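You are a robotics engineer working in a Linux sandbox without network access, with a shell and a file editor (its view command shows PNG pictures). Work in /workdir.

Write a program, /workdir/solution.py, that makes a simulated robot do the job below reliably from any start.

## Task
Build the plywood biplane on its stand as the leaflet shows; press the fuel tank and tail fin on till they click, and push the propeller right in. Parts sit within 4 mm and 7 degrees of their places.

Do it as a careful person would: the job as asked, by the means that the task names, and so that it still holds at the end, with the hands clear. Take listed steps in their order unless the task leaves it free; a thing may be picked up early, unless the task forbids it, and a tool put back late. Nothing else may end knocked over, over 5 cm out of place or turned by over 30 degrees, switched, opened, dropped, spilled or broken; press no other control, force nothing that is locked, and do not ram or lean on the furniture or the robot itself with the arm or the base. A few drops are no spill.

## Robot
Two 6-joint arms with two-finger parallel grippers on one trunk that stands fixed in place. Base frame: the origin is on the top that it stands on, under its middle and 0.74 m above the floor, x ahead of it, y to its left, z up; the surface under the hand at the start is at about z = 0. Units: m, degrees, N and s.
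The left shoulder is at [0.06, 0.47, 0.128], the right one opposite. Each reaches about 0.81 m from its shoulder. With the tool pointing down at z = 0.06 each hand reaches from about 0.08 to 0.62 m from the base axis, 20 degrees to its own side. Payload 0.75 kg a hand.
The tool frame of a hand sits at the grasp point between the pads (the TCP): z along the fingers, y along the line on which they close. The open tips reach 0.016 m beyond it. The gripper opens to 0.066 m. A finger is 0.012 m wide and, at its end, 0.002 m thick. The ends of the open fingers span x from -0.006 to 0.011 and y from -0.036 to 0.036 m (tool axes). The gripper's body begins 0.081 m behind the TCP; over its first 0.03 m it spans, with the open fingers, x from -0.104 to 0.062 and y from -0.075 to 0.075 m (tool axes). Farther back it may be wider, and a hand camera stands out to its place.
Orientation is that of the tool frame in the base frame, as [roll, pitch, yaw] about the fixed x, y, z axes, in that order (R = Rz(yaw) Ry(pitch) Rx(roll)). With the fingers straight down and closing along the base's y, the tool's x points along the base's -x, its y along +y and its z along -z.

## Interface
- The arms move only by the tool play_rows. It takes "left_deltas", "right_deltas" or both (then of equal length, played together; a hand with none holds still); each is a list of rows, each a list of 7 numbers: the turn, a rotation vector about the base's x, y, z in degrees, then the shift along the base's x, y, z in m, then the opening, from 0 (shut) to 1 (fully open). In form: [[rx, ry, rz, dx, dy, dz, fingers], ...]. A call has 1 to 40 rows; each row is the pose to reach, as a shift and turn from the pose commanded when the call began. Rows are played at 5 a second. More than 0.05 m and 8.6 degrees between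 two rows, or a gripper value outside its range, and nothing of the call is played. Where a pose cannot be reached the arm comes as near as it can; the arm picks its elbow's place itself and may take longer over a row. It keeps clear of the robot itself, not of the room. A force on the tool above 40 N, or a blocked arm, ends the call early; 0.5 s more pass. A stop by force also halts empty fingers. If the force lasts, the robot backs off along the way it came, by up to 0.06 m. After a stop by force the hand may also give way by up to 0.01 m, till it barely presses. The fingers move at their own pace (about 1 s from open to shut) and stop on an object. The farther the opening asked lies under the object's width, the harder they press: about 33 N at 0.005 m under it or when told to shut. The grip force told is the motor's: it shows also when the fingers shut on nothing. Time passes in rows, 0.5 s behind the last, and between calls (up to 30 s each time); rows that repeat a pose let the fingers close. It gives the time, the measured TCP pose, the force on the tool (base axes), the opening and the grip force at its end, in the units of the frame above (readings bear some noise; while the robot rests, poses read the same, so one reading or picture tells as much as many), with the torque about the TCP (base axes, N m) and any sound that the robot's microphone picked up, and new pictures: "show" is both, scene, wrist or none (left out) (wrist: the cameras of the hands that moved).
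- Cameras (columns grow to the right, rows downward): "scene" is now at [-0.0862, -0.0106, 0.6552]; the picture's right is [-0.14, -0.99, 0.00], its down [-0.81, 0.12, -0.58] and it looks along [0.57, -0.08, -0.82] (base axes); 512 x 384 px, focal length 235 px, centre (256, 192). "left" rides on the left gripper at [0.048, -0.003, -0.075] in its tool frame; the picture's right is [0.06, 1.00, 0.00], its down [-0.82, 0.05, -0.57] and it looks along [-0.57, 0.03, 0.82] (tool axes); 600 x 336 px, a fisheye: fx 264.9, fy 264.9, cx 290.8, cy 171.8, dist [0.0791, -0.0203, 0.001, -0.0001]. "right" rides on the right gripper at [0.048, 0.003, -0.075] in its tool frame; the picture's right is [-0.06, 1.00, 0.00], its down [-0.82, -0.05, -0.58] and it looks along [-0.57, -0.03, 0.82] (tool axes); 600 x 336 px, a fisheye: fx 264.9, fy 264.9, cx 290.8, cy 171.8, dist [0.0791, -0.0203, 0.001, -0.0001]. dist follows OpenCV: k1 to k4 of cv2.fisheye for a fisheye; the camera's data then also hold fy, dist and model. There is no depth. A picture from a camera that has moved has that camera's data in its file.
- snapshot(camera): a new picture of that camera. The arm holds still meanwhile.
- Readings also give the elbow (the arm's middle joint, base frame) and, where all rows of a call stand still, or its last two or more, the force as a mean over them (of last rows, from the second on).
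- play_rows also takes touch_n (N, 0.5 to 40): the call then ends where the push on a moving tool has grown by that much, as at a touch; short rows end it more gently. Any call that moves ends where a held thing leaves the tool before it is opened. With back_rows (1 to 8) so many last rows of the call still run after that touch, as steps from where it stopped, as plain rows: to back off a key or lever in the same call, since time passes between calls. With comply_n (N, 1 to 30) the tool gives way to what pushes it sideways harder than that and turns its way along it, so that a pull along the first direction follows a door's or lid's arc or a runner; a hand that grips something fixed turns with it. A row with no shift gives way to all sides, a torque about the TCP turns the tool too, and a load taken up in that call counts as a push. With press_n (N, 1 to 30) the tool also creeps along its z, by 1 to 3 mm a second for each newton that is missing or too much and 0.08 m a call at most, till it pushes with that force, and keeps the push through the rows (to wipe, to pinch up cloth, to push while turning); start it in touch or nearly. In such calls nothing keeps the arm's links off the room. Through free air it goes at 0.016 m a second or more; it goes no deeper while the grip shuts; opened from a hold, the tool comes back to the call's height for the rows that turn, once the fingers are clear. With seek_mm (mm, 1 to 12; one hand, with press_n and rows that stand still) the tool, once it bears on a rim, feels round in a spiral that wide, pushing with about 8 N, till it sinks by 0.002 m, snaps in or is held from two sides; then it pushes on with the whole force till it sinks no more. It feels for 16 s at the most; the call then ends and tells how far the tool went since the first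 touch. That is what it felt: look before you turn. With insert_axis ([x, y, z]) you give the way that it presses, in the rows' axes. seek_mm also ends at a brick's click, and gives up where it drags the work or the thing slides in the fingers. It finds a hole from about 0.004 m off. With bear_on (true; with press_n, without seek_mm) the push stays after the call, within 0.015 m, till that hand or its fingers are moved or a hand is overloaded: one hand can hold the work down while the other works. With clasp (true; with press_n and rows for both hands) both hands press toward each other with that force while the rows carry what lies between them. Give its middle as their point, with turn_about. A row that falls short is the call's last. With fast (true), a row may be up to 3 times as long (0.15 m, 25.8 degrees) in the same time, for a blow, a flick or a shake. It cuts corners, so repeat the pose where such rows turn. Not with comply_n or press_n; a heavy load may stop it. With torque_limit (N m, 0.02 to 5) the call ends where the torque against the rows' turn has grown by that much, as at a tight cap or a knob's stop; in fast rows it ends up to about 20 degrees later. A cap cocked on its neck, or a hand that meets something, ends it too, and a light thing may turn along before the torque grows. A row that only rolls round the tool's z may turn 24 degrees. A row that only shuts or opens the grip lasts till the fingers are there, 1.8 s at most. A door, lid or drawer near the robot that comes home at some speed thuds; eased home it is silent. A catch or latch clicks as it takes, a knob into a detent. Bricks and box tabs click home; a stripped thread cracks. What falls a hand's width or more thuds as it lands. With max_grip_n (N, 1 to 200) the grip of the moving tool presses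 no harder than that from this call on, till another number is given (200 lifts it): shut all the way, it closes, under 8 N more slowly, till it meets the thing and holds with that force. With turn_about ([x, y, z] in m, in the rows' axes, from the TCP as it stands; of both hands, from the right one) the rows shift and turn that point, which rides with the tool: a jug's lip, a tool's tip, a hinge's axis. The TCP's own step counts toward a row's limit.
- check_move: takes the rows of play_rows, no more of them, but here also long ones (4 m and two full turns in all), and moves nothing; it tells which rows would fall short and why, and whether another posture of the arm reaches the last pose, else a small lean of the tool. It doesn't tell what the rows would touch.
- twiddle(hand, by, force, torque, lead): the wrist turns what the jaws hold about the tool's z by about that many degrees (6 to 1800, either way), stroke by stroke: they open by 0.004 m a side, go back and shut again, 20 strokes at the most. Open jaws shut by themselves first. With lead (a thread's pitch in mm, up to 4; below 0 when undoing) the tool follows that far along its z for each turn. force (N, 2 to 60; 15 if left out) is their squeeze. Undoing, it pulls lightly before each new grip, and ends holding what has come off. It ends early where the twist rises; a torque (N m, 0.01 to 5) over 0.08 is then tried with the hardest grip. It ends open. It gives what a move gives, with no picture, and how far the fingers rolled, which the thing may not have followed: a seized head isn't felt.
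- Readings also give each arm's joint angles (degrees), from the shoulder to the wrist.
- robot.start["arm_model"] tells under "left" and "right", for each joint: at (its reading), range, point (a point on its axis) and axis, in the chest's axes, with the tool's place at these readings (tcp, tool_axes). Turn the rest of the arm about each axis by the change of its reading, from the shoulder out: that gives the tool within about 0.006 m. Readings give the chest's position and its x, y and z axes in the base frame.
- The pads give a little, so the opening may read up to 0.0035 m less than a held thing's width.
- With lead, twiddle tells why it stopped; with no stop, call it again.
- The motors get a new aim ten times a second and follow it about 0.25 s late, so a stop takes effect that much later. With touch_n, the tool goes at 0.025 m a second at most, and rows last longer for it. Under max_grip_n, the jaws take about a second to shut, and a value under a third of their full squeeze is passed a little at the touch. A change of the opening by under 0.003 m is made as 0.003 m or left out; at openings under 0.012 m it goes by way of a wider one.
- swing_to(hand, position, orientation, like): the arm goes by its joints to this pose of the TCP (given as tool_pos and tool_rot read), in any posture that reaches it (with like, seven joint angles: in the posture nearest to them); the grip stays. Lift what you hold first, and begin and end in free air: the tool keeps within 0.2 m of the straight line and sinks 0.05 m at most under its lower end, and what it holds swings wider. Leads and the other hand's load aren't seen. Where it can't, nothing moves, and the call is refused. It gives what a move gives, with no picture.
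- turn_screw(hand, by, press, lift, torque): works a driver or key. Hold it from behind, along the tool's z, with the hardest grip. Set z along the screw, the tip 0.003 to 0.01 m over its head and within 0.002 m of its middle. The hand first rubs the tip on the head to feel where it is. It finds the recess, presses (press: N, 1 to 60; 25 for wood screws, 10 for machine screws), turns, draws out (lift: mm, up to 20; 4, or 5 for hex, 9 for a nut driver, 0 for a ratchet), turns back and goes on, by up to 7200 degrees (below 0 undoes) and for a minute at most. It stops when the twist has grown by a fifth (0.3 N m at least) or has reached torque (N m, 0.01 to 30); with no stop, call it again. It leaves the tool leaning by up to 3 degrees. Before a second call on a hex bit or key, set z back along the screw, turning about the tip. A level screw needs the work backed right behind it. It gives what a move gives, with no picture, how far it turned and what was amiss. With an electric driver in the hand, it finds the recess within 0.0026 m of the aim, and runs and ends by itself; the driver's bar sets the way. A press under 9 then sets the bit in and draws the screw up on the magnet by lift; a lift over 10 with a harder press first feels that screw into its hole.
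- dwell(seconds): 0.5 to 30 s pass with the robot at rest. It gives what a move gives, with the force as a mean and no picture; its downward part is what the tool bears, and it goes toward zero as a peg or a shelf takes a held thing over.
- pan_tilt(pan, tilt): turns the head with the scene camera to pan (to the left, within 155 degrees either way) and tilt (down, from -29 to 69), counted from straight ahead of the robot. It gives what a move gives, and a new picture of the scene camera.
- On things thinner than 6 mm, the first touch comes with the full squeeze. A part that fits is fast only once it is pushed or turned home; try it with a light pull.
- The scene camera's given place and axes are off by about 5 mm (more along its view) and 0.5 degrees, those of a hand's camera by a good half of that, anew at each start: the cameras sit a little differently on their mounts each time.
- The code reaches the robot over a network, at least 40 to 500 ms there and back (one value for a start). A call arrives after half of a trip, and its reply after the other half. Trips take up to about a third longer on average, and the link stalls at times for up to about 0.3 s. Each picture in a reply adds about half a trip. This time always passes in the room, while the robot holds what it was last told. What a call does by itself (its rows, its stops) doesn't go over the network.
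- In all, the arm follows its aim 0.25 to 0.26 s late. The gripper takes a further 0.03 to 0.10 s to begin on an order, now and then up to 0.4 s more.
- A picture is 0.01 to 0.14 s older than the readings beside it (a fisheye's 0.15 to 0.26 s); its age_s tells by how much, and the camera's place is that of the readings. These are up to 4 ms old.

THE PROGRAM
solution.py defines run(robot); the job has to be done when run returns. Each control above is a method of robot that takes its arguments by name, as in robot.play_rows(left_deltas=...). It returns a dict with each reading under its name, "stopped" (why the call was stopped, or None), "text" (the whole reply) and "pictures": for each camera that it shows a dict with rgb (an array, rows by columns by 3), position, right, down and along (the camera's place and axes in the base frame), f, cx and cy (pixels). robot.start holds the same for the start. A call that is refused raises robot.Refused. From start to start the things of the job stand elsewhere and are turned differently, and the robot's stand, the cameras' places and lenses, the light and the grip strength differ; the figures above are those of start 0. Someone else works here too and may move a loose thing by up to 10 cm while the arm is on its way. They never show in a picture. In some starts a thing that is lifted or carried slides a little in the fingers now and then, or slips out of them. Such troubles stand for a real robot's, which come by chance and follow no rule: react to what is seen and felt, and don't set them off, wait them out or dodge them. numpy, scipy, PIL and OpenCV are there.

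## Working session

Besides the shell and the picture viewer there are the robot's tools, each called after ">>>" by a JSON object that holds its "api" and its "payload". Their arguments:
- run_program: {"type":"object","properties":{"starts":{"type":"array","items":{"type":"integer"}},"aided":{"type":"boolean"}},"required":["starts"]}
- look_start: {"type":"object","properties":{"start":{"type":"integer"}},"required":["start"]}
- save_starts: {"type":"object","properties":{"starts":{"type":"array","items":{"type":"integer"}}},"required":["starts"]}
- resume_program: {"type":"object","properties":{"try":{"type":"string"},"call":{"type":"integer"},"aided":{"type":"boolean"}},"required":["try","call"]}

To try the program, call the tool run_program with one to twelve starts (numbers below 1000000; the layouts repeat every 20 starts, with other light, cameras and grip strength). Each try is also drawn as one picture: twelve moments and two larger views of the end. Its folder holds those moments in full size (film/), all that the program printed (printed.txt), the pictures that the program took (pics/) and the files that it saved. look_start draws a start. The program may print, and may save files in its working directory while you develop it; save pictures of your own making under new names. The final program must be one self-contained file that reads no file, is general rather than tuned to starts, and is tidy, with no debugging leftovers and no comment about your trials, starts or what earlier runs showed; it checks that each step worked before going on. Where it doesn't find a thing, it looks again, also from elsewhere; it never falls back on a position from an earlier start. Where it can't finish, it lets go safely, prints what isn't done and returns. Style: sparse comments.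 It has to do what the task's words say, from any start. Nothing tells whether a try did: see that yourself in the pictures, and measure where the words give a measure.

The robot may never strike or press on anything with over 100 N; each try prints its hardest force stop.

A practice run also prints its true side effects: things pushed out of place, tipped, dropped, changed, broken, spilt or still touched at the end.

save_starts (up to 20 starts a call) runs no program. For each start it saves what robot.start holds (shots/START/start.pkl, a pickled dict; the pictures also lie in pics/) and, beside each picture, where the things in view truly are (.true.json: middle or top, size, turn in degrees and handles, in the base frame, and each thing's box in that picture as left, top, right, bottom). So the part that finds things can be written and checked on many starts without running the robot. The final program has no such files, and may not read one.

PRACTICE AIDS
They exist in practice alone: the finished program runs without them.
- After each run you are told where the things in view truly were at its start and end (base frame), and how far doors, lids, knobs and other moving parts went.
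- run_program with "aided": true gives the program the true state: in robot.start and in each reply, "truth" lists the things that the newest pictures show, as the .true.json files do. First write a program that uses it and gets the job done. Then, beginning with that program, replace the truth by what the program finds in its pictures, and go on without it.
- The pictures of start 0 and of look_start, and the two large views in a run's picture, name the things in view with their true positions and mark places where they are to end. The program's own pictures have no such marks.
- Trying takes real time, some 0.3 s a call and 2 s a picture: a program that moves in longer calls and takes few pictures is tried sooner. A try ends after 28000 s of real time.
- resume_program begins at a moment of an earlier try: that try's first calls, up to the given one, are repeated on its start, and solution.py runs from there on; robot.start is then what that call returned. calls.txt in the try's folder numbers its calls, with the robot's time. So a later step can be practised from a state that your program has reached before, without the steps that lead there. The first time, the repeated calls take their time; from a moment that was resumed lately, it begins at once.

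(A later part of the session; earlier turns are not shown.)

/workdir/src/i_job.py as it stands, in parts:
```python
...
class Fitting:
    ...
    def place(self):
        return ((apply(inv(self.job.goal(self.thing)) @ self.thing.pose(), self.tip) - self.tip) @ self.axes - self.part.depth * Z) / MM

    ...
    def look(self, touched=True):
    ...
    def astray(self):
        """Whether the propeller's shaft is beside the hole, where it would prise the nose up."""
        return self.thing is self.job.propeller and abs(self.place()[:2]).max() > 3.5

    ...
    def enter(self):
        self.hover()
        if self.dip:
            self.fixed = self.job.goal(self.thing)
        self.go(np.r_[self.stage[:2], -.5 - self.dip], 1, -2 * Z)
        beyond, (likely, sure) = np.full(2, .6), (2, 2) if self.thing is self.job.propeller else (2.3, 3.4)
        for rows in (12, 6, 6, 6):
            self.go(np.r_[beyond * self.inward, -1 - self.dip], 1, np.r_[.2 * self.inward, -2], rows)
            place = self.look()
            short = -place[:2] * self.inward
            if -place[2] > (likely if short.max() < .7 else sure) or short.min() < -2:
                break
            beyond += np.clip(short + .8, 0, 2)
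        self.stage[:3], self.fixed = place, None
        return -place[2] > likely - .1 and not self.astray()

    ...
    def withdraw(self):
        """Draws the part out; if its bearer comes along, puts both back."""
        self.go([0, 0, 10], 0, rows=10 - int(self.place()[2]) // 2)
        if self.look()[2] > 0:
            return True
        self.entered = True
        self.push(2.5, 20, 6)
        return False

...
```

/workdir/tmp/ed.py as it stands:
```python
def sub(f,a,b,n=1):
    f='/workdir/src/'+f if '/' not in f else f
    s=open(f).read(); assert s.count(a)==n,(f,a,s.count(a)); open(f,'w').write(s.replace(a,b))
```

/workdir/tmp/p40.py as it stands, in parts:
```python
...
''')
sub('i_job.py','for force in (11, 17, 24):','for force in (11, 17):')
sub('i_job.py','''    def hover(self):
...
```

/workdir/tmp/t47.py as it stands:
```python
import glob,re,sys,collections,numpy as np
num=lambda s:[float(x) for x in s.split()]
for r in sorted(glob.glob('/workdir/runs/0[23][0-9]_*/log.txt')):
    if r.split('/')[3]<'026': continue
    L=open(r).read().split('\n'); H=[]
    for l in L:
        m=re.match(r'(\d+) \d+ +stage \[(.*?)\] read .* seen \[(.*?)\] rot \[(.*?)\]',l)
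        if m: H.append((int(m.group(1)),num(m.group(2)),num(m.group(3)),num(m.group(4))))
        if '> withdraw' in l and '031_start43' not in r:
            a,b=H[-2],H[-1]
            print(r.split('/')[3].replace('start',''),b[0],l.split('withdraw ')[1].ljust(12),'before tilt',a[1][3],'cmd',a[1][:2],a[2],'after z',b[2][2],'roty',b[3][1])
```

```bash
cd /workdir; export OMP_NUM_THREADS=1; python3 tmp/t47.py; python3 tmp/fake.py 7 2>&1 | tail -3
```

```text
026_21 222 strut        before tilt 1.0 cmd [2.4, -4.6] [2.6, 1.8, 3.3] after z 3.8 roty -1.7
026_21 235 strut        before tilt 1.0 cmd [-4.2, -4.6] [-2.7, -0.7, 1.7] after z 1.2 roty -5.6
026_21 413 tank         before tilt 1.0 cmd [-6.6, 6.6] [3.2, -3.5, -0.7] after z 8.4 roty -4.2
026_21 499 fin          before tilt 1.0 cmd [-6.6, -4.9] [0.4, -0.2, -1.9] after z 7.2 roty -4.4
026_22 159 strut        before tilt 1.0 cmd [1.3, 1.0] [-0.2, 2.0, 0.1] after z 4.2 roty 8.6
026_23 287 upper wing   before tilt 1.0 cmd [-2.6, -2.6] [-6.7, -6.4, 0.8] after z 10.2 roty -1.4
026_24 160 strut        before tilt 1.0 cmd [1.4, 1.5] [2.5, 1.7, -0.5] after z 7.6 roty 2.6
026_24 415 propeller    before tilt 1.0 cmd [2.7, 6.6] [3.2, 2.2, 1.0] after z 5.9 roty 1.8
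026_25 411 propeller    before tilt 1.0 cmd [2.7, 6.6] [0.6, 6.6, -1.7] after z 5.8 roty -3.8
026_25 424 propeller    before tilt 1.0 cmd [0.6, -0.6] [2.2, -1.7, -0.3] after z 9.4 roty 0.0
026_29 114 lower wing   before tilt 0.0 cmd [0.0, 0.0] [-3.7, 2.1, -1.0] after z 5.0 roty 0.1
026_31 226 upper wing   before tilt 1.0 cmd [-4.2, -4.0] [0.4, -3.8, 2.2] after z 2.5 roty -2.4
026_31 358 fin          before tilt 1.0 cmd [2.9, 3.6] [0.7, 0.3, -2.0] after z 10.5 roty 5.3
026_35 172 strut        before tilt 1.0 cmd [2.5, 3.6] [1.7, 5.3, -0.5] after z 4.4 roty 4.5
026_35 391 fin          before tilt 1.0 cmd [6.6, -6.6] [-2.2, 2.9, -0.5] after z 4.3 roty 3.2
026_36 271 tank         before tilt 1.0 cmd [-4.9, 4.8] [-0.8, 0.7, -0.2] after z 7.5 roty -0.4
026_36 414 fin          before tilt 0.0 cmd [-0.6, 0.2] [-1.6, -1.0, 0.1] after z 6.7 roty -0.8
029_33 139 lower wing   before tilt 1.0 cmd [-2.5, -0.6] [0.7, -3.6, 0.6] after z 10.8 roty -0.2
029_33 154 lower wing   before tilt 1.0 cmd [6.3, -3.6] [-0.9, -0.2, -0.4] after z 10.7 roty -0.0
029_33 167 lower wing   before tilt 1.0 cmd [-4.6, 3.6] [-0.4, 3.7, -1.1] after z 7.6 roty 0.0
031_45 390 fin          before tilt 1.0 cmd [5.4, 4.6] [-0.0, 1.5, -1.0] after z 5.4 roty 1.4
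031_45 405 fin          before tilt 1.0 cmd [-6.6, 4.5] [2.1, 0.2, 2.1] after z 7.0 roty -1.3
031_52 384 propeller    before tilt 1.0 cmd [2.2, -0.6] [0.2, -2.7, -1.6] after z 7.1 roty 0.8
031_52 393 propeller    before tilt 1.0 cmd [-0.6, -0.6] [0.0, -2.3, -1.4] after z 8.9 roty -1.2
031_54 88 lower wing   before tilt 1.0 cmd [0.7, -2.6] [0.9, -2.4, -0.5] after z 9.6 roty -0.1
031_57 371 propeller    before tilt 1.0 cmd [-0.6, -0.6] [0.4, -6.9, -0.5] after z 9.7 roty 0.8
031_59 169 strut        before tilt 0.0 cmd [-1.1, 0.7] [-1.7, 0.6, 0.9] after z 6.7 roty -0.7
031_59 184 strut        before tilt 1.0 cmd [-3.0, 0.6] [0.1, 1.1, -1.4] after z 5.5 roty 5.1
031_59 197 strut        before tilt 1.0 cmd [0.6, 0.6] [1.2, 5.3, 3.1] after z 1.3 roty 1.0
034_102 227 strut        before tilt 1.0 cmd [0.6, -1.0] [0.7, -0.7, -1.9] after z 8.8 roty -1.6
034_105 99 lower wing   before tilt 1.0 cmd [-2.5, 1.9] [-0.8, 2.7, -0.8] after z 10.1 roty 0.9
034_109 436 propeller    before tilt 1.0 cmd [0.6, -0.6] [-2.7, -3.8, 1.6] after z 6.4 roty 0.5
034_112 332 fin          before tilt 1.0 cmd [6.6, 6.5] [0.6, -0.1, -1.9] after z 9.6 roty 1.5
034_112 382 propeller    before tilt 1.0 cmd [1.1, -0.6] [0.7, -2.2, -1.4] after z 9.3 roty 0.3
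034_81 421 propeller    before tilt 1.0 cmd [2.6, -1.1] [2.4, -6.7, -0.3] after z 9.6 roty 0.1
034_83 240 upper wing   before tilt 1.0 cmd [-2.6, -2.6] [-3.0, -5.6, 0.1] after z 11.5 roty -1.0
034_83 426 propeller    before tilt 1.0 cmd [-0.6, -0.6] [1.6, -5.9, 1.0] after z 9.1 roty -0.3
034_94 392 fin          before tilt 1.0 cmd [2.7, 5.1] [1.4, 0.6, -0.4] after z 7.0 roty 2.7
034_94 407 fin          before tilt 1.0 cmd [3.5, -4.3] [1.3, -1.2, -0.8] after z 7.9 roty 0.1
034_99 175 strut        before tilt 0.0 cmd [0.8, 0.5] [-0.3, 2.4, -0.4] after z 12.6 roty 0.3
035_120 156 fuselage     before tilt 1.0 cmd [-2.6, -2.6] [-0.9, -2.2, -0.5] after z 8.1 roty 0.5
035_120 205 strut        before tilt 1.0 cmd [-1.8, -2.1] [-0.4, -0.8, -0.8] after z 7.5 roty 5.4
035_120 220 strut STUCK  before tilt 1.0 cmd [-2.8, 3.0] [-0.2, 0.3, -0.2] after z -1.1 roty 8.4
035_121 305 tailplane    before tilt 1.0 cmd [2.6, 2.6] [3.1, 1.3, 0.3] after z 12.1 roty 0.0
035_121 389 propeller    before tilt 1.0 cmd [2.6, -0.6] [2.4, -6.1, 0.1] after z 8.4 roty 0.1
035_122 139 lower wing   before tilt 1.0 cmd [2.5, 1.7] [2.5, -0.2, -1.7] after z 9.8 roty 0.0
035_125 273 tank         before tilt 1.0 cmd [-5.7, -6.6] [-1.0, -0.5, -1.4] after z 8.6 roty -4.2
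035_125 390 fin          before tilt 1.0 cmd [5.2, 3.2] [0.2, 1.1, -2.1] after z 8.1 roty 0.3
035_126 221 strut STUCK  before tilt 1.0 cmd [0.6, 2.6] [2.1, -0.2, -0.3] after z -2.6 roty -9.4
035_134 349 fin          before tilt 1.0 cmd [4.6, 5.3] [0.8, 0.2, -1.5] after z 8.6 roty 5.8
035_135 220 strut        before tilt 1.0 cmd [3.4, 4.1] [3.1, 5.2, -0.5] after z 4.8 roty 3.4
035_139 179 strut        before tilt 0.0 cmd [-0.3, -4.3] [-1.6, 0.2, -0.7] after z 7.6 roty -0.0
035_139 408 propeller    before tilt 1.0 cmd [-0.6, -0.6] [0.5, -2.1, -0.5] after z 8.6 roty 0.3
036_120 191 strut        before tilt 1.0 cmd [-0.9, -6.6] [-0.3, -1.1, -1.0] after z 4.4 roty 5.6
036_120 206 strut        before tilt 1.0 cmd [-1.9, 3.4] [-0.9, 0.1, -0.7] after z 0.1 roty 8.8
036_120 221 strut        before tilt 0.0 cmd [0.0, 0.0] [0.1, -0.3, -0.9] after z 3.3 roty 0.4
036_120 236 strut        before tilt 1.0 cmd [-1.9, -6.6] [-0.5, 3.1, -0.2] after z 7.1 roty 3.4
036_120 251 strut STUCK  before tilt 1.0 cmd [-2.8, 4.1] [-0.1, 0.1, -0.7] after z -0.5 roty 7.3
036_134 94 lower wing   before tilt 1.0 cmd [2.6, -2.6] [3.3, -1.1, 0.0] after z 5.1 roty -1.2
036_143 408 propeller    before tilt 1.0 cmd [-0.6, -0.6] [7.8, -5.5, -1.4] after z 8.2 roty 0.9
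036_143 421 propeller    before tilt 1.0 cmd [0.6, -0.6] [-11.1, -9.9, -6.9] after z 10.3 roty 0.2
036_149 95 lower wing   before tilt 1.0 cmd [0.6, 0.6] [3.6, -1.0, -0.8] after z 8.8 roty -0.5
036_149 110 lower wing   before tilt 0.0 cmd [0.0, 0.0] [3.2, -1.6, -1.0] after z 11.4 roty -0.2
036_151 378 propeller    before tilt 1.0 cmd [-3.0, -6.6] [-0.4, 4.1, -2.0] after z 16.3 roty -1.3
036_156 89 lower wing   before tilt 1.0 cmd [-0.6, -0.6] [-0.3, -2.1, -0.7] after z 4.7 roty 0.4
036_156 320 tank         before tilt 1.0 cmd [-4.9, 4.7] [-0.6, 0.5, -0.3] after z 8.8 roty -0.6
036_157 261 tank         before tilt 1.0 cmd [-2.6, -2.6] [-3.6, 3.4, -1.5] after z 10.8 roty 2.9
036_159 183 strut        before tilt 1.0 cmd [-2.9, -4.6] [-2.3, 3.5, 0.1] after z 5.9 roty 6.9
done 10
```

```bash
cd /workdir/tmp; export OMP_NUM_THREADS=1; cat ed.py; python3 - <<'E'
from ed import sub
sub('i_job.py',"""        return -place[2] > likely - .1 and not self.astray()""","""        return -place[2] > (0 if abs(place[:2]).max() < 1.15 else likely - .1) and not self.astray()""",1)
sub('i_job.py',"""        if self.look()[2] > 0:
            return True""","""        if self.look()[2] > .7:
            return True""",1)
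E
cd ..; python3 tmp/fake.py 7 2>&1 | tail -1; cp tmp/dev_solution.py solution.py; cat solution.py
```

```text
def sub(f,a,b,n=1):
    f='/workdir/src/'+f if '/' not in f else f
    s=open(f).read(); assert s.count(a)==n,(f,a,s.count(a)); open(f,'w').write(s.replace(a,b))
done 10
import sys; sys.path[:0]=['/workdir/tmp']
from devjob import *
def run(robot):
    main(begin(robot))
```

>>> {"api": "run_program", "payload": {"starts": [160,161,163,166,169,172,174,175,177,179,180,189]}}

```text
start 160: the program ran to its end; ended at 1005 s after 411 calls; force stops 0; side effects: none; picture: runs/037_start160/film.png
truly, at the start (base frame, m): biplane stand middle [0.252, -0.013, 0.041], turned 118.0 degrees; undercarriage middle [0.281, -0.161, 0.036], turned 176.0 degrees; lower wing middle [0.276, 0.263, 0.028], turned -91.0 degrees; fuselage middle [0.289, -0.547, 0.035], turned -94.0 degrees; wing strut middle [0.246, -0.377, 0.036], turned -93.0 degrees; wing strut middle [0.244, -0.415, 0.036], turned -93.0 degrees; upper wing middle [0.349, 0.262, 0.028], turned -91.0 degrees; tailplane middle [0.206, 0.336, 0.028], turned -91.0 degrees; propeller middle [0.258, -0.452, 0.043], turned -3.0 degrees; fuel tank middle [0.135, 0.202, 0.007], turned 89.0 degrees; tail fin middle [0.203, 0.177, 0.038], turned -1.0 degrees; wing parts board middle [0.281, 0.263, 0.013], turned -91.0 degrees; biplane leaflet middle [0.534, -0.045, 0.133], turned -93.0 degrees; fuselage parts board middle [0.293, -0.363, 0.025], turned -93.0 degrees
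truly, at the end (base frame, m): biplane stand middle [0.251, -0.015, 0.041], turned 117.0 degrees; undercarriage middle [0.274, -0.003, 0.043], turned 117.0 degrees; lower wing middle [0.274, -0.003, 0.063], turned -63.0 degrees; fuselage middle [0.249, -0.016, 0.101], turned 117.0 degrees; wing strut middle [0.239, 0.067, 0.092], turned -63.0 degrees; wing strut middle [0.309, -0.073, 0.092], turned -63.0 degrees; upper wing middle [0.274, -0.003, 0.121], turned -63.0 degrees; tailplane middle [0.188, -0.048, 0.095], turned 118.0 degrees; propeller middle [0.318, 0.02, 0.086], turned 119.0 degrees; fuel tank middle [0.274, -0.003, 0.131], turned -63.0 degrees; tail fin middle [0.186, -0.049, 0.12], turned 117.0 degrees; fuselage parts board middle [0.292, -0.364, 0.025], turned -94.0 degrees; wing parts board middle [0.281, 0.263, 0.013], turned -91.0 degrees; biplane leaflet middle [0.534, -0.045, 0.133], turned -93.0 degrees
done 10

start 161: the program ran to its end; ended at 1113 s after 510 calls; force stops 0; side effects: none; picture: runs/037_start161/film.png
truly, at the start (base frame, m): biplane stand middle [0.328, 0.07, 0.041], turned -101.0 degrees; undercarriage middle [0.294, -0.165, 0.04], turned -83.0 degrees; lower wing middle [0.33, 0.356, 0.028], turned -94.0 degrees; fuselage middle [0.167, -0.164, 0.035], turned -166.0 degrees; wing strut middle [0.307, -0.246, 0.036], turned -83.0 degrees; wing strut middle [0.312, -0.284, 0.036], turned -83.0 degrees; upper wing middle [0.403, 0.35, 0.028], turned -94.0 degrees; tailplane middle [0.265, 0.433, 0.028], turned -94.0 degrees; propeller middle [0.333, -0.318, 0.043], turned 7.0 degrees; fuel tank middle [0.194, 0.308, 0.007], turned 14.0 degrees; tail fin middle [0.17, 0.223, 0.006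], turned -116.0 degrees; wing parts board middle [0.335, 0.355, 0.013], turned -94.0 degrees; fuselage parts board middle [0.351, -0.224, 0.025], turned -83.0 degrees; biplane leaflet middle [0.602, 0.048, 0.133], turned -93.0 degrees
truly, at the end (base frame, m): biplane stand middle [0.325, 0.065, 0.041], turned -99.0 degrees; undercarriage middle [0.299, 0.069, 0.043], turned -99.0 degrees; lower wing middle [0.299, 0.069, 0.063], turned -98.0 degrees; fuselage middle [0.327, 0.065, 0.101], turned -99.0 degrees; wing strut middle [0.288, -0.008, 0.092], turned -98.0 degrees; wing strut middle [0.309, 0.147, 0.092], turned -98.0 degrees; upper wing middle [0.299, 0.069, 0.121], turned -98.0 degrees; tailplane middle [0.395, 0.054, 0.095], turned -99.0 degrees; propeller middle [0.249, 0.077, 0.086], turned -98.0 degrees; fuel tank middle [0.299, 0.069, 0.131], turned 81.0 degrees; tail fin middle [0.396, 0.054, 0.12], turned -99.0 degrees; wing parts board middle [0.335, 0.355, 0.013], turned -94.0 degrees; fuselage parts board middle [0.349, -0.225, 0.025], turned -82.0 degrees; biplane leaflet middle [0.602, 0.048, 0.133], turned -93.0 degrees
done 10

start 163: the program ran to its end; ended at 1075 s after 496 calls; force stops 0; side effects: none; picture: runs/037_start163/film.png
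truly, at the start (base frame, m): biplane stand middle [0.305, 0.044, 0.041], turned 93.0 degrees; undercarriage middle [0.153, -0.343, 0.036], turned 90.0 degrees; lower wing middle [0.27, 0.344, 0.028], turned -108.0 degrees; fuselage middle [0.14, -0.102, 0.035], turned 177.0 degrees; wing strut middle [0.24, -0.277, 0.036], turned -91.0 degrees; wing strut middle [0.24, -0.315, 0.036], turned -91.0 degrees; upper wing middle [0.339, 0.322, 0.028], turned -108.0 degrees; tailplane middle [0.224, 0.435, 0.028], turned -108.0 degrees; propeller middle [0.256, -0.351, 0.043], turned -1.0 degrees; fuel tank middle [0.157, 0.367, 0.007], turned 52.0 degrees; tail fin middle [0.21, 0.198, 0.006], turned 143.0 degrees; wing parts board middle [0.274, 0.343, 0.013], turned -108.0 degrees; biplane leaflet middle [0.546, 0.076, 0.133], turned -92.0 degrees; fuselage parts board middle [0.287, -0.261, 0.025], turned -91.0 degrees
truly, at the end (base frame, m): biplane stand middle [0.303, 0.041, 0.041], turned 91.0 degrees; undercarriage middle [0.329, 0.042, 0.043], turned -89.0 degrees; lower wing middle [0.329, 0.042, 0.063], turned -90.0 degrees; fuselage middle [0.3, 0.041, 0.101], turned 91.0 degrees; wing strut middle [0.329, 0.12, 0.092], turned 90.0 degrees; wing strut middle [0.328, -0.036, 0.092], turned -91.0 degrees; upper wing middle [0.329, 0.042, 0.121], turned -90.0 degrees; tailplane middle [0.232, 0.04, 0.095], turned 91.0 degrees; propeller middle [0.379, 0.043, 0.086], turned 90.0 degrees; fuel tank middle [0.329, 0.042, 0.131], turned -89.0 degrees; tail fin middle [0.23, 0.04, 0.12], turned 92.0 degrees; wing parts board middle [0.274, 0.343, 0.013], turned -108.0 degrees; fuselage parts board middle [0.285, -0.262, 0.025], turned -91.0 degrees; biplane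 leaflet middle [0.546, 0.076, 0.133], turned -92.0 degrees
done 10

start 166: the program ran to its end; ended at 1374 s after 559 calls; force stops 0; side effects: none; picture: runs/037_start166/film.png
truly, at the start (base frame, m): biplane stand middle [0.301, 0.059, 0.041], turned -69.0 degrees; undercarriage middle [0.055, -0.098, 0.036], turned 94.0 degrees; lower wing middle [0.332, 0.326, 0.028], turned -94.0 degrees; fuselage middle [0.372, -0.19, 0.051], turned -164.0 degrees; wing strut middle [0.286, -0.246, 0.036], turned -74.0 degrees; wing strut middle [0.296, -0.283, 0.036], turned -74.0 degrees; upper wing middle [0.405, 0.321, 0.028], turned -94.0 degrees; tailplane middle [0.266, 0.402, 0.028], turned -94.0 degrees; propeller middle [0.321, -0.314, 0.043], turned 16.0 degrees; fuel tank middle [0.189, 0.376, 0.007], turned 151.0 degrees; tail fin middle [0.196, 0.222, 0.009], turned -152.0 degrees; fuselage parts board middle [0.326, -0.219, 0.025], turned -74.0 degrees; wing parts board middle [0.337, 0.325, 0.013], turned -94.0 degrees; biplane leaflet middle [0.598, 0.067, 0.133], turned -95.0 degrees
truly, at the end (base frame, m): biplane stand middle [0.3, 0.054, 0.041], turned -68.0 degrees; undercarriage middle [0.276, 0.045, 0.043], turned -68.0 degrees; lower wing middle [0.276, 0.045, 0.063], turned -68.0 degrees; fuselage middle [0.302, 0.055, 0.101], turned -68.0 degrees; wing strut middle [0.305, -0.028, 0.092], turned -68.0 degrees; wing strut middle [0.246, 0.117, 0.092], turned -68.0 degrees; upper wing middle [0.276, 0.044, 0.121], turned -68.0 degrees; tailplane middle [0.366, 0.081, 0.095], turned 112.0 degrees; propeller middle [0.23, 0.026, 0.086], turned -67.0 degrees; fuel tank middle [0.276, 0.044, 0.131], turned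 112.0 degrees; tail fin middle [0.367, 0.081, 0.12], turned -68.0 degrees; wing parts board middle [0.337, 0.325, 0.013], turned -94.0 degrees; fuselage parts board middle [0.325, -0.219, 0.025], turned -75.0 degrees; biplane leaflet middle [0.603, 0.065, 0.133], turned -96.0 degrees
done 10

start 169: the program ran to its end; ended at 998 s after 446 calls; force stops 0; side effects: none; picture: runs/037_start169/film.png
truly, at the start (base frame, m): biplane stand middle [0.295, -0.093, 0.041], turned -166.0 degrees; undercarriage middle [0.28, -0.281, 0.04], turned -93.0 degrees; lower wing middle [0.274, 0.274, 0.028], turned -66.0 degrees; fuselage middle [0.377, -0.336, 0.051], turned 177.0 degrees; wing strut middle [0.278, -0.363, 0.036], turned -93.0 degrees; wing strut middle [0.276, -0.401, 0.036], turned -93.0 degrees; upper wing middle [0.34, 0.304, 0.028], turned -66.0 degrees; tailplane middle [0.179, 0.311, 0.028], turned -66.0 degrees; propeller middle [0.291, -0.438, 0.043], turned -3.0 degrees; fuel tank middle [0.359, 0.067, 0.007], turned 67.0 degrees; tail fin middle [0.242, 0.053, 0.006], turned 68.0 degrees; biplane leaflet middle [0.59, -0.08, 0.133], turned -86.0 degrees; wing parts board middle [0.278, 0.276, 0.013], turned -66.0 degrees; fuselage parts board middle [0.325, -0.349, 0.025], turned -93.0 degrees
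truly, at the end (base frame, m): biplane stand middle [0.293, -0.094, 0.041], turned -166.0 degrees; undercarriage middle [0.287, -0.069, 0.043], turned 14.0 degrees; lower wing middle [0.287, -0.069, 0.063], turned -166.0 degrees; fuselage middle [0.293, -0.097, 0.101], turned -167.0 degrees; wing strut middle [0.211, -0.088, 0.092], turned 14.0 degrees; wing strut middle [0.363, -0.05, 0.092], turned -166.0 degrees; upper wing middle [0.287, -0.069, 0.121], turned 14.0 degrees; tailplane middle [0.309, -0.164, 0.095], turned -169.0 degrees; propeller middle [0.276, -0.021, 0.086], turned -166.0 degrees; fuel tank middle [0.287, -0.069, 0.131], turned 13.0 degrees; tail fin middle [0.309, -0.165, 0.12], turned -166.0 degrees; fuselage parts board middle [0.328, -0.358, 0.025], turned -95.0 degrees; wing parts board middle [0.278, 0.276, 0.013], turned -66.0 degrees; biplane leaflet middle [0.59, -0.08, 0.133], turned -86.0 degrees
done 10

start 172: the program ran to its end; ended at 907 s after 383 calls; force stops 0; side effects: none; picture: runs/037_start172/film.png
truly, at the start (base frame, m): biplane stand middle [0.292, 0.022, 0.041], turned 15.0 degrees; undercarriage middle [0.288, -0.18, 0.04], turned -87.0 degrees; lower wing middle [0.336, 0.332, 0.028], turned -92.0 degrees; fuselage middle [0.391, -0.225, 0.051], turned -177.0 degrees; wing strut middle [0.295, -0.262, 0.036], turned -87.0 degrees; wing strut middle [0.297, -0.3, 0.036], turned -87.0 degrees; upper wing middle [0.409, 0.33, 0.028], turned -92.0 degrees; tailplane middle [0.267, 0.406, 0.028], turned -92.0 degrees; propeller middle [0.315, -0.336, 0.043], turned 3.0 degrees; fuel tank middle [0.197, 0.368, 0.007], turned -17.0 degrees; tail fin middle [0.231, 0.185, 0.006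], turned 16.0 degrees; fuselage parts board middle [0.34, -0.244, 0.025], turned -87.0 degrees; wing parts board middle [0.341, 0.332, 0.013], turned -92.0 degrees; biplane leaflet middle [0.591, 0.094, 0.133], turned -96.0 degrees
truly, at the end (base frame, m): biplane stand middle [0.292, 0.021, 0.041], turned 15.0 degrees; undercarriage middle [0.298, -0.004, 0.043], turned 15.0 degrees; lower wing middle [0.298, -0.004, 0.063], turned 14.0 degrees; fuselage middle [0.291, 0.024, 0.101], turned 14.0 degrees; wing strut middle [0.374, 0.015, 0.092], turned 14.0 degrees; wing strut middle [0.222, -0.023, 0.092], turned -166.0 degrees; upper wing middle [0.298, -0.004, 0.121], turned 14.0 degrees; tailplane middle [0.275, 0.091, 0.095], turned 13.0 degrees; propeller middle [0.31, -0.052, 0.086], turned 14.0 degrees; fuel tank middle [0.298, -0.004, 0.131], turned -167.0 degrees; tail fin middle [0.275, 0.092, 0.12], turned 14.0 degrees; wing parts board middle [0.341, 0.332, 0.013], turned -92.0 degrees; fuselage parts board middle [0.338, -0.245, 0.025], turned -87.0 degrees; biplane leaflet middle [0.591, 0.094, 0.133], turned -96.0 degrees
done 10

start 174: the program ran to its end; ended at 855 s after 383 calls; force stops 0; side effects: none; picture: runs/037_start174/film.png
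truly, at the start (base frame, m): biplane stand middle [0.344, 0.059, 0.041], turned 41.0 degrees; undercarriage middle [0.303, -0.155, 0.04], turned -91.0 degrees; lower wing middle [0.339, 0.333, 0.028], turned -82.0 degrees; fuselage middle [0.402, -0.206, 0.051], turned 179.0 degrees; wing strut middle [0.304, -0.237, 0.036], turned -91.0 degrees; wing strut middle [0.303, -0.275, 0.036], turned -91.0 degrees; upper wing middle [0.411, 0.343, 0.028], turned -82.0 degrees; tailplane middle [0.258, 0.394, 0.028], turned -82.0 degrees; propeller middle [0.319, -0.311, 0.043], turned -1.0 degrees; fuel tank middle [0.178, 0.278, 0.007], turned 63.0 degrees; tail fin middle [0.175, 0.191, 0.006], turned 135.0 degrees; wing parts board middle [0.344, 0.333, 0.013], turned -82.0 degrees; fuselage parts board middle [0.35, -0.221, 0.025], turned -91.0 degrees; biplane leaflet middle [0.596, 0.09, 0.133], turned -83.0 degrees
truly, at the end (base frame, m): biplane stand middle [0.342, 0.054, 0.041], turned 40.0 degrees; undercarriage middle [0.358, 0.034, 0.043], turned -140.0 degrees; lower wing middle [0.358, 0.034, 0.063], turned -140.0 degrees; fuselage middle [0.34, 0.056, 0.101], turned 41.0 degrees; wing strut middle [0.418, 0.085, 0.092], turned 40.0 degrees; wing strut middle [0.299, -0.016, 0.092], turned -140.0 degrees; upper wing middle [0.358, 0.035, 0.121], turned -140.0 degrees; tailplane middle [0.295, 0.108, 0.095], turned 40.0 degrees; propeller middle [0.391, -0.003, 0.086], turned 42.0 degrees; fuel tank middle [0.358, 0.034, 0.131], turned 41.0 degrees; tail fin middle [0.294, 0.109, 0.12], turned 41.0 degrees; wing parts board middle [0.344, 0.333, 0.013], turned -82.0 degrees; fuselage parts board middle [0.348, -0.222, 0.025], turned -91.0 degrees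; biplane leaflet middle [0.596, 0.09, 0.133], turned -83.0 degrees
done 10

start 175: the program ran to its end; ended at 1126 s after 498 calls; force stops 0; side effects: none; picture: runs/037_start175/film.png
truly, at the start (base frame, m): biplane stand middle [0.286, -0.029, 0.041], turned -94.0 degrees; undercarriage middle [0.249, -0.239, 0.04], turned -98.0 degrees; lower wing middle [0.264, 0.243, 0.028], turned -84.0 degrees; fuselage middle [0.34, -0.303, 0.051], turned 172.0 degrees; wing strut middle [0.239, -0.321, 0.036], turned -98.0 degrees; wing strut middle [0.233, -0.358, 0.036], turned -98.0 degrees; upper wing middle [0.336, 0.25, 0.028], turned -84.0 degrees; tailplane middle [0.186, 0.307, 0.028], turned -84.0 degrees; propeller middle [0.244, -0.397, 0.043], turned -8.0 degrees; fuel tank middle [0.159, 0.171, 0.018], turned 98.0 degrees; tail fin middle [0.261, 0.086, 0.006], turned -31.0 degrees; wing parts board middle [0.268, 0.243, 0.013], turned -84.0 degrees; biplane leaflet middle [0.539, 0.001, 0.133], turned -96.0 degrees; fuselage parts board middle [0.287, -0.311, 0.025], turned -98.0 degrees
truly, at the end (base frame, m): biplane stand middle [0.222, -0.043, 0.041], turned -93.0 degrees; undercarriage middle [0.196, -0.042, 0.043], turned -93.0 degrees; lower wing middle [0.196, -0.042, 0.063], turned -93.0 degrees; fuselage middle [0.225, -0.043, 0.101], turned -93.0 degrees; wing strut middle [0.193, -0.12, 0.092], turned -93.0 degrees; wing strut middle [0.2, 0.036, 0.092], turned -93.0 degrees; upper wing middle [0.197, -0.042, 0.121], turned -93.0 degrees; tailplane middle [0.293, -0.047, 0.095], turned -94.0 degrees; propeller middle [0.147, -0.039, 0.086], turned -92.0 degrees; fuel tank middle [0.196, -0.042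, 0.131], turned 87.0 degrees; tail fin middle [0.295, -0.047, 0.12], turned -94.0 degrees; fuselage parts board middle [0.285, -0.312, 0.025], turned -98.0 degrees; wing parts board middle [0.269, 0.243, 0.013], turned -84.0 degrees; biplane leaflet middle [0.539, 0.001, 0.133], turned -96.0 degrees
done 10

start 177: the program ran to its end; ended at 968 s after 441 calls; force stops 0; side effects: none; picture: runs/037_start177/film.png
truly, at the start (base frame, m): biplane stand middle [0.285, 0.077, 0.041], turned 89.0 degrees; undercarriage middle [0.311, -0.128, 0.04], turned -88.0 degrees; lower wing middle [0.328, 0.439, 0.028], turned -90.0 degrees; fuselage middle [0.413, -0.175, 0.051], turned -178.0 degrees; wing strut middle [0.316, -0.21, 0.036], turned -88.0 degrees; wing strut middle [0.317, -0.248, 0.036], turned -88.0 degrees; upper wing middle [0.401, 0.439, 0.028], turned -90.0 degrees; tailplane middle [0.258, 0.512, 0.028], turned -90.0 degrees; propeller middle [0.335, -0.284, 0.043], turned 2.0 degrees; fuel tank middle [0.192, 0.434, 0.007], turned -107.0 degrees; tail fin middle [0.153, 0.268, 0.006], turned -55.0 degrees; wing parts board middle [0.333, 0.439, 0.013], turned -90.0 degrees; fuselage parts board middle [0.361, -0.192, 0.025], turned -88.0 degrees; biplane leaflet middle [0.606, 0.045, 0.133], turned -89.0 degrees
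truly, at the end (base frame, m): biplane stand middle [0.283, 0.073, 0.041], turned 88.0 degrees; undercarriage middle [0.309, 0.071, 0.043], turned -92.0 degrees; lower wing middle [0.309, 0.071, 0.063], turned -93.0 degrees; fuselage middle [0.28, 0.073, 0.101], turned 87.0 degrees; wing strut middle [0.313, 0.149, 0.092], turned 87.0 degrees; wing strut middle [0.305, -0.007, 0.092], turned -93.0 degrees; upper wing middle [0.309, 0.071, 0.121], turned -93.0 degrees; tailplane middle [0.212, 0.077, 0.095], turned 87.0 degrees; propeller middle [0.359, 0.068, 0.086], turned 86.0 degrees; fuel tank middle [0.309, 0.071, 0.131], turned -93.0 degrees; tail fin middle [0.211, 0.077, 0.12], turned 87.0 degrees; wing parts board middle [0.333, 0.439, 0.013], turned -90.0 degrees; fuselage parts board middle [0.36, -0.194, 0.025], turned -88.0 degrees; biplane leaflet middle [0.606, 0.045, 0.133], turned -89.0 degrees
done 10

start 179: the program ran to its end; ended at 924 s after 426 calls; force stops 0; side effects: none; picture: runs/037_start179/film.png
truly, at the start (base frame, m): biplane stand middle [0.278, -0.049, 0.041], turned 89.0 degrees; undercarriage middle [0.116, -0.16, 0.036], turned 63.0 degrees; lower wing middle [0.27, 0.259, 0.028], turned -58.0 degrees; fuselage middle [0.177, -0.342, 0.035], turned -178.0 degrees; wing strut middle [0.29, -0.36, 0.036], turned -88.0 degrees; wing strut middle [0.291, -0.398, 0.036], turned -88.0 degrees; upper wing middle [0.332, 0.298, 0.028], turned -58.0 degrees; tailplane middle [0.172, 0.282, 0.028], turned -58.0 degrees; propeller middle [0.308, -0.434, 0.043], turned 2.0 degrees; fuel tank middle [0.214, 0.152, 0.016], turned 87.0 degrees; tail fin middle [0.208, 0.118, 0.006], turned 121.0 degrees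; wing parts board middle [0.274, 0.261, 0.013], turned -58.0 degrees; fuselage parts board middle [0.336, -0.343, 0.025], turned -88.0 degrees; biplane leaflet middle [0.616, -0.034, 0.133], turned -88.0 degrees
truly, at the end (base frame, m): biplane stand middle [0.279, -0.051, 0.041], turned 87.0 degrees; undercarriage middle [0.305, -0.052, 0.043], turned -93.0 degrees; lower wing middle [0.305, -0.052, 0.063], turned 87.0 degrees; fuselage middle [0.276, -0.051, 0.101], turned 88.0 degrees; wing strut middle [0.308, 0.026, 0.092], turned -92.0 degrees; wing strut middle [0.301, -0.13, 0.092], turned -93.0 degrees; upper wing middle [0.305, -0.052, 0.121], turned -92.0 degrees; tailplane middle [0.208, -0.048, 0.095], turned 88.0 degrees; propeller middle [0.355, -0.054, 0.086], turned 89.0 degrees; fuel tank middle [0.305, -0.052, 0.131], turned 88.0 degrees; tail fin middle [0.206, -0.049, 0.12], turned 88.0 degrees; fuselage parts board middle [0.335, -0.343, 0.025], turned -88.0 degrees; wing parts board middle [0.274, 0.261, 0.013], turned -58.0 degrees; biplane leaflet middle [0.616, -0.034, 0.133], turned -88.0 degrees
done 10

start 180: the program ran to its end; ended at 1120 s after 445 calls; force stops 0; side effects: none; picture: runs/037_start180/film.png
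truly, at the start (base frame, m): biplane stand middle [0.252, -0.013, 0.041], turned 118.0 degrees; undercarriage middle [0.281, -0.161, 0.036], turned 176.0 degrees; lower wing middle [0.276, 0.263, 0.028], turned -91.0 degrees; fuselage middle [0.289, -0.547, 0.035], turned -94.0 degrees; wing strut middle [0.246, -0.377, 0.036], turned -93.0 degrees; wing strut middle [0.244, -0.415, 0.036], turned -93.0 degrees; upper wing middle [0.349, 0.262, 0.028], turned -91.0 degrees; tailplane middle [0.206, 0.336, 0.028], turned -91.0 degrees; propeller middle [0.258, -0.452, 0.043], turned -3.0 degrees; fuel tank middle [0.135, 0.202, 0.007], turned 89.0 degrees; tail fin middle [0.203, 0.177, 0.038], turned -1.0 degrees; biplane leaflet middle [0.534, -0.045, 0.133], turned -93.0 degrees; fuselage parts board middle [0.293, -0.363, 0.025], turned -93.0 degrees; wing parts board middle [0.281, 0.263, 0.013], turned -91.0 degrees
truly, at the end (base frame, m): biplane stand middle [0.251, -0.016, 0.041], turned 117.0 degrees; undercarriage middle [0.274, -0.005, 0.043], turned 117.0 degrees; lower wing middle [0.274, -0.005, 0.063], turned -64.0 degrees; fuselage middle [0.249, -0.017, 0.101], turned 116.0 degrees; wing strut middle [0.24, 0.065, 0.092], turned -64.0 degrees; wing strut middle [0.309, -0.075, 0.092], turned -64.0 degrees; upper wing middle [0.274, -0.005, 0.121], turned -64.0 degrees; tailplane middle [0.187, -0.047, 0.095], turned 115.0 degrees; propeller middle [0.319, 0.017, 0.086], turned 117.0 degrees; fuel tank middle [0.274, -0.005, 0.131], turned -64.0 degrees; tail fin middle [0.186, -0.048, 0.12], turned 116.0 degrees; fuselage parts board middle [0.292, -0.363, 0.025], turned -94.0 degrees; wing parts board middle [0.28, 0.264, 0.013], turned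 -91.0 degrees; biplane leaflet middle [0.534, -0.045, 0.133], turned -93.0 degrees
done 10

start 189: the program ran to its end; ended at 993 s after 461 calls; force stops 0; side effects: none; picture: runs/037_start189/film.png
truly, at the start (base frame, m): biplane stand middle [0.295, -0.093, 0.041], turned -166.0 degrees; undercarriage middle [0.28, -0.281, 0.04], turned -93.0 degrees; lower wing middle [0.274, 0.274, 0.028], turned -66.0 degrees; fuselage middle [0.377, -0.336, 0.051], turned 177.0 degrees; wing strut middle [0.278, -0.363, 0.036], turned -93.0 degrees; wing strut middle [0.276, -0.401, 0.036], turned -93.0 degrees; upper wing middle [0.34, 0.304, 0.028], turned -66.0 degrees; tailplane middle [0.179, 0.311, 0.028], turned -66.0 degrees; propeller middle [0.291, -0.438, 0.043], turned -3.0 degrees; fuel tank middle [0.359, 0.067, 0.007], turned 67.0 degrees; tail fin middle [0.242, 0.053, 0.006], turned 68.0 degrees; biplane leaflet middle [0.59, -0.08, 0.133], turned -86.0 degrees; wing parts board middle [0.278, 0.276, 0.013], turned -66.0 degrees; fuselage parts board middle [0.325, -0.349, 0.025], turned -93.0 degrees
truly, at the end (base frame, m): biplane stand middle [0.295, -0.093, 0.041], turned -166.0 degrees; undercarriage middle [0.289, -0.068, 0.043], turned 14.0 degrees; lower wing middle [0.289, -0.068, 0.063], turned -166.0 degrees; fuselage middle [0.295, -0.096, 0.101], turned -168.0 degrees; wing strut middle [0.213, -0.086, 0.092], turned 14.0 degrees; wing strut middle [0.364, -0.05, 0.092], turned -166.0 degrees; upper wing middle [0.289, -0.068, 0.121], turned 14.0 degrees; tailplane middle [0.309, -0.163, 0.095], turned -169.0 degrees; propeller middle [0.278, -0.019, 0.086], turned -167.0 degrees; fuel tank middle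 [0.289, -0.068, 0.131], turned 12.0 degrees; tail fin middle [0.31, -0.164, 0.12], turned -168.0 degrees; fuselage parts board middle [0.325, -0.353, 0.025], turned -94.0 degrees; wing parts board middle [0.278, 0.276, 0.013], turned -66.0 degrees; biplane leaflet middle [0.59, -0.08, 0.133], turned -86.0 degrees
done 10
```

```bash
cd /workdir; for r in runs/037_*; do echo "== $r"; grep -E 'TROUBLE| > |!!' $r/log.txt | grep -v 'heard.*\(snap\|click\)' | awk '$1>45' | cut -c1-130; done
```

```text
== runs/037_start160
48 0  > search fin
251 0  > search tank
== runs/037_start161
98 0  > withdraw lower wing 
209 0  TROUBLE the strut is not where it should be
209 0  > recover strut
211 449  > look_over
227 0  TROUBLE the strut has turned in the fingers
227 0  > recover strut
229 486  > look_over
332 0  > withdraw tank 
487 0  > centre_tail
== runs/037_start163
253 0  > drag tank
302 0  > withdraw tank 
446 0  > withdraw propeller 
459 0  > withdraw propeller 
== runs/037_start166
73 0  > move_aside fin
87 0  > put_down left
260 0  > press upper wing (6,)
273 0  TROUBLE the upper wing is not home
273 0  > recover upper wing
357 856   !! play_rows heard: thud | stopped in row 12 (left hand): the held thing left the tool; the commanded pose is now the me
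357 856  TROUBLE a move ended early: stopped in row 12 (left hand): the held thing left the tool; the commanded pose is now the me
357 856  > recover tailplane
358 858  > search tailplane
366 0  > drag tailplane
486 0  TROUBLE the propeller has turned in the fingers
486 0  > recover propeller
488 1190  > look_over
538 0  > centre_tail
== runs/037_start169
256 0  TROUBLE the tank is not where it should be
256 0  > recover tank
260 0  > search tank
== runs/037_start172
== runs/037_start174
== runs/037_start175
71 0  > move_aside fin
86 0  > put_down left
471 0  > centre_tail
== runs/037_start177
254 0  TROUBLE the tank is not where it should be
254 0  > recover tank
258 0  > search tank
364 0  TROUBLE the fin is not where it should be
364 0  > recover fin
== runs/037_start179
== runs/037_start180
100 258   !! play_rows stopped in row 5 (left hand): the held thing left the tool; the commanded pose is now the measured one
100 258  TROUBLE a move ended early: stopped in row 5 (left hand): the held thing left the tool; the commanded pose is now the mea
100 258  > recover lower wing
101 260  > search lower wing
== runs/037_start189
100 0  > withdraw lower wing 
113 0  > withdraw lower wing 
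```

View /workdir/runs/037_start175/film.png

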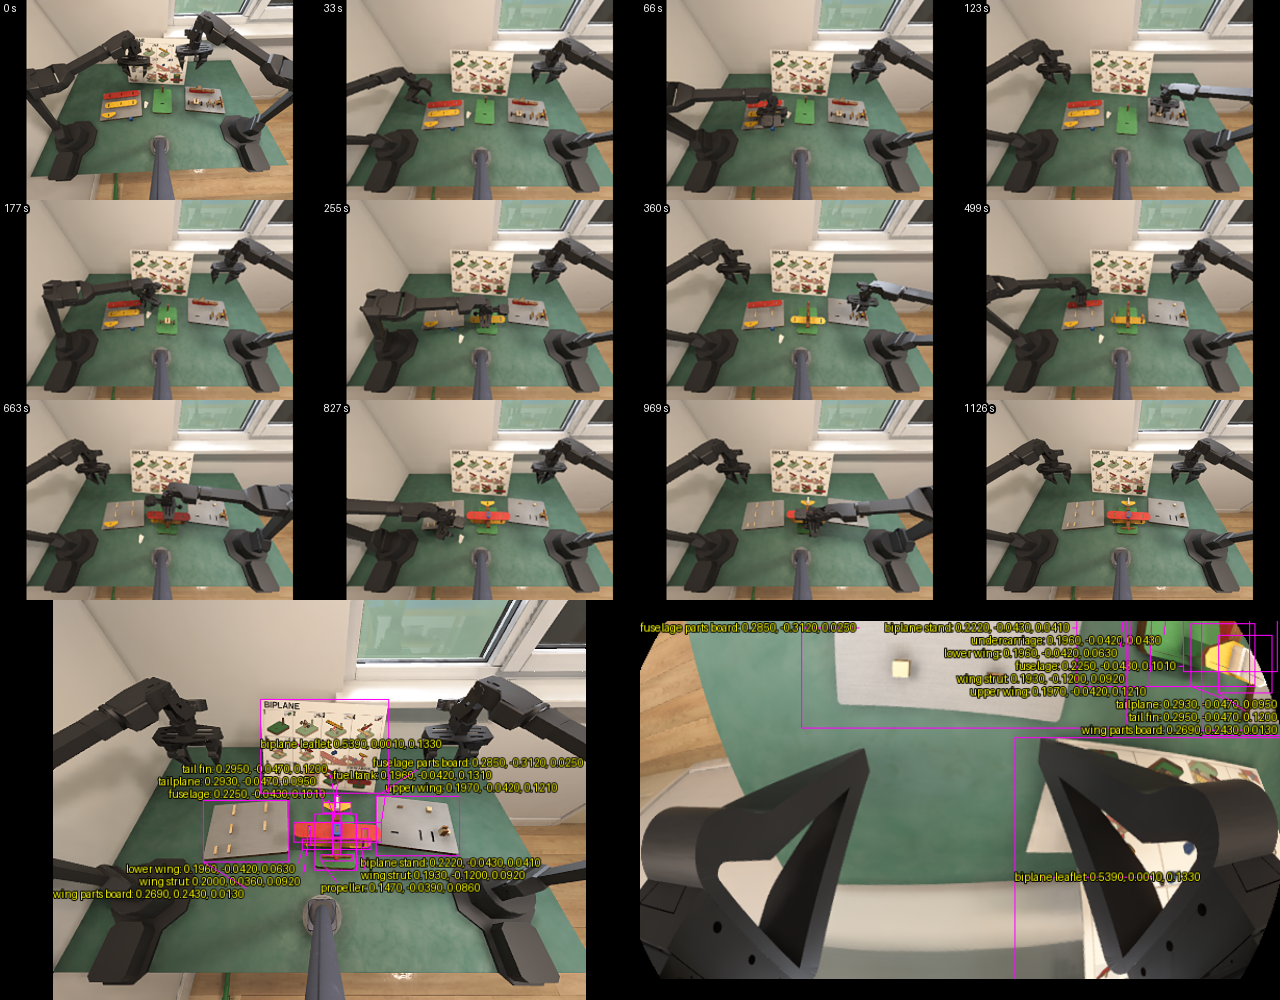

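```bash
cd /workdir; cp -r src src_037; grep -n -i 'stand' runs/037_start175/log.txt | cut -c1-170 | sed -n 1,24p; cat tmp/bundle.py
```

```text
1:0 0  identify stand True [269. -35.  42.] [0. 0. 1.]
5:6 0   look left:0.97/143 stand:0.99/122 wing :0.66/89 fusel:1.00/53 lower:0.93/55 upper:0.69/169
6:12 0   look right:0.89/140 stand:0.95/104 wing :1.00/71 fusel:0.98/77 under:0.97/15 lower:0.83/44 fusel:0.97/116 strut:0.86/12 strut:0.92/16 upper:0.62/61 prope:1.00/32
7:15 21   look stand:0.94/50 wing :0.98/49 fusel:0.98/59 lower:0.97/36 fusel:0.90/45 upper:0.84/39
8:17 0   look right:0.98/139 stand:0.92/71 *fusel:1.00/137 *under:0.96/50 *fusel:0.97/191 *strut:0.98/69 *strut:0.92/56 *prope:0.89/51
9:20 0   look left:0.94/144 stand:0.94/129 *wing :0.99/100 fusel:0.96/27 *lower:0.78/218 *upper:0.65/156 *tailp:0.77/103
10:23 0   look right:0.92/140 *stand:0.96/216 wing :1.00/37 fusel:1.00/32 fusel:0.99/43 upper:0.76/41
12:25 47   look stand:0.96/49 wing :0.95/50 fusel:0.98/64 lower:0.95/37 fusel:0.91/43 upper:0.88/37
15:31 0   look left:0.95/144 stand:0.99/41 wing :0.98/97 *tank:0.03/97 tailp:0.79/61
19:37 91   look stand:0.16/50 wing :0.96/50 fusel:0.99/63 lower:0.95/37 fusel:0.89/43 upper:0.87/37
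20:37 91  identify stand True [221. -41.  42.] [ 0. -0.  1.]
21:39 0   look stand:0.97/182 wing :1.00/53 lower:0.90/135 upper:0.71/163
23:42 0   look stand:1.00/53 wing :1.00/102 lower:0.76/107 upper:0.77/141 tank:0.88/19 *fin:0.94/94
25:44 0   look stand:0.98/125 fusel:0.98/91 *under:0.95/225 fusel:0.94/181 strut:1.00/38
27:47 0   look *stand:0.99/138 fusel:1.00/99 *under:0.95/213 fusel:0.99/106 strut:0.95/106 strut:0.91/113 prope:0.97/68
28:49 0   look *stand:0.99/118 fusel:1.00/96 *under:0.96/240 fusel:0.98/115 strut:0.94/124 strut:0.93/113 prope:0.96/70
30:54 0   look *stand:0.99/126 fusel:0.91/101 *under:0.97/245 fusel:0.99/49 strut:0.97/117 strut:0.94/111 prope:0.97/81
32:56 0   look *stand:0.97/91 wing :1.00/70 fusel:0.99/74 *under:0.97/265 lower:0.70/100 fusel:0.94/51 strut:0.98/38 upper:0.65/84 fin:1.00/23
34:58 0   look *stand:1.00/99 wing :1.00/67 fusel:0.99/78 *under:0.96/268 lower:0.68/92 fusel:0.91/46 strut:0.96/21 upper:0.70/76 fin:0.94/18
36:60 0   look *stand:0.99/114 wing :1.00/65 fusel:0.99/77 *under:0.96/267 lower:0.65/85 fusel:0.94/41 upper:0.72/74 fin:0.92/17
38:63 0   look *stand:0.98/110 wing :1.00/64 fusel:0.99/77 *under:0.96/267 lower:0.68/74 fusel:0.90/33 upper:0.72/71 fin:0.96/23
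40:65 0   look *stand:0.97/131 wing :1.00/73 fusel:1.00/85 *under:0.90/264 lower:0.70/63 fusel:0.93/58 strut:0.98/48 upper:0.71/64 fin:0.93/28
42:67 0   look *stand:0.99/134 wing :1.00/73 fusel:1.00/81 *under:0.87/263 lower:0.67/60 fusel:0.91/61 strut:0.95/36 upper:0.69/64 fin:0.92/26
44:71 0   look *stand:1.00/127 wing :1.00/70 fusel:0.99/94 *under:0.91/225 lower:0.70/75 fusel:0.91/23 strut:0.93/65 strut:0.92/24 upper:0.67/46 fin:0.95/26
import glob,re,sys
out=''
for f in sorted(glob.glob('/workdir/src/[a-i]_*.py')):
    s=open(f).read(); s=re.sub(r'^from [a-i]_\w+ import \*\n','',s); out+=('\n\n' if out else '')+s.rstrip('\n')+'\n'
open(sys.argv[1] if len(sys.argv)>1 else '/workdir/solution.py','w').write(out); print(len(out.split('\n')),'lines')
```

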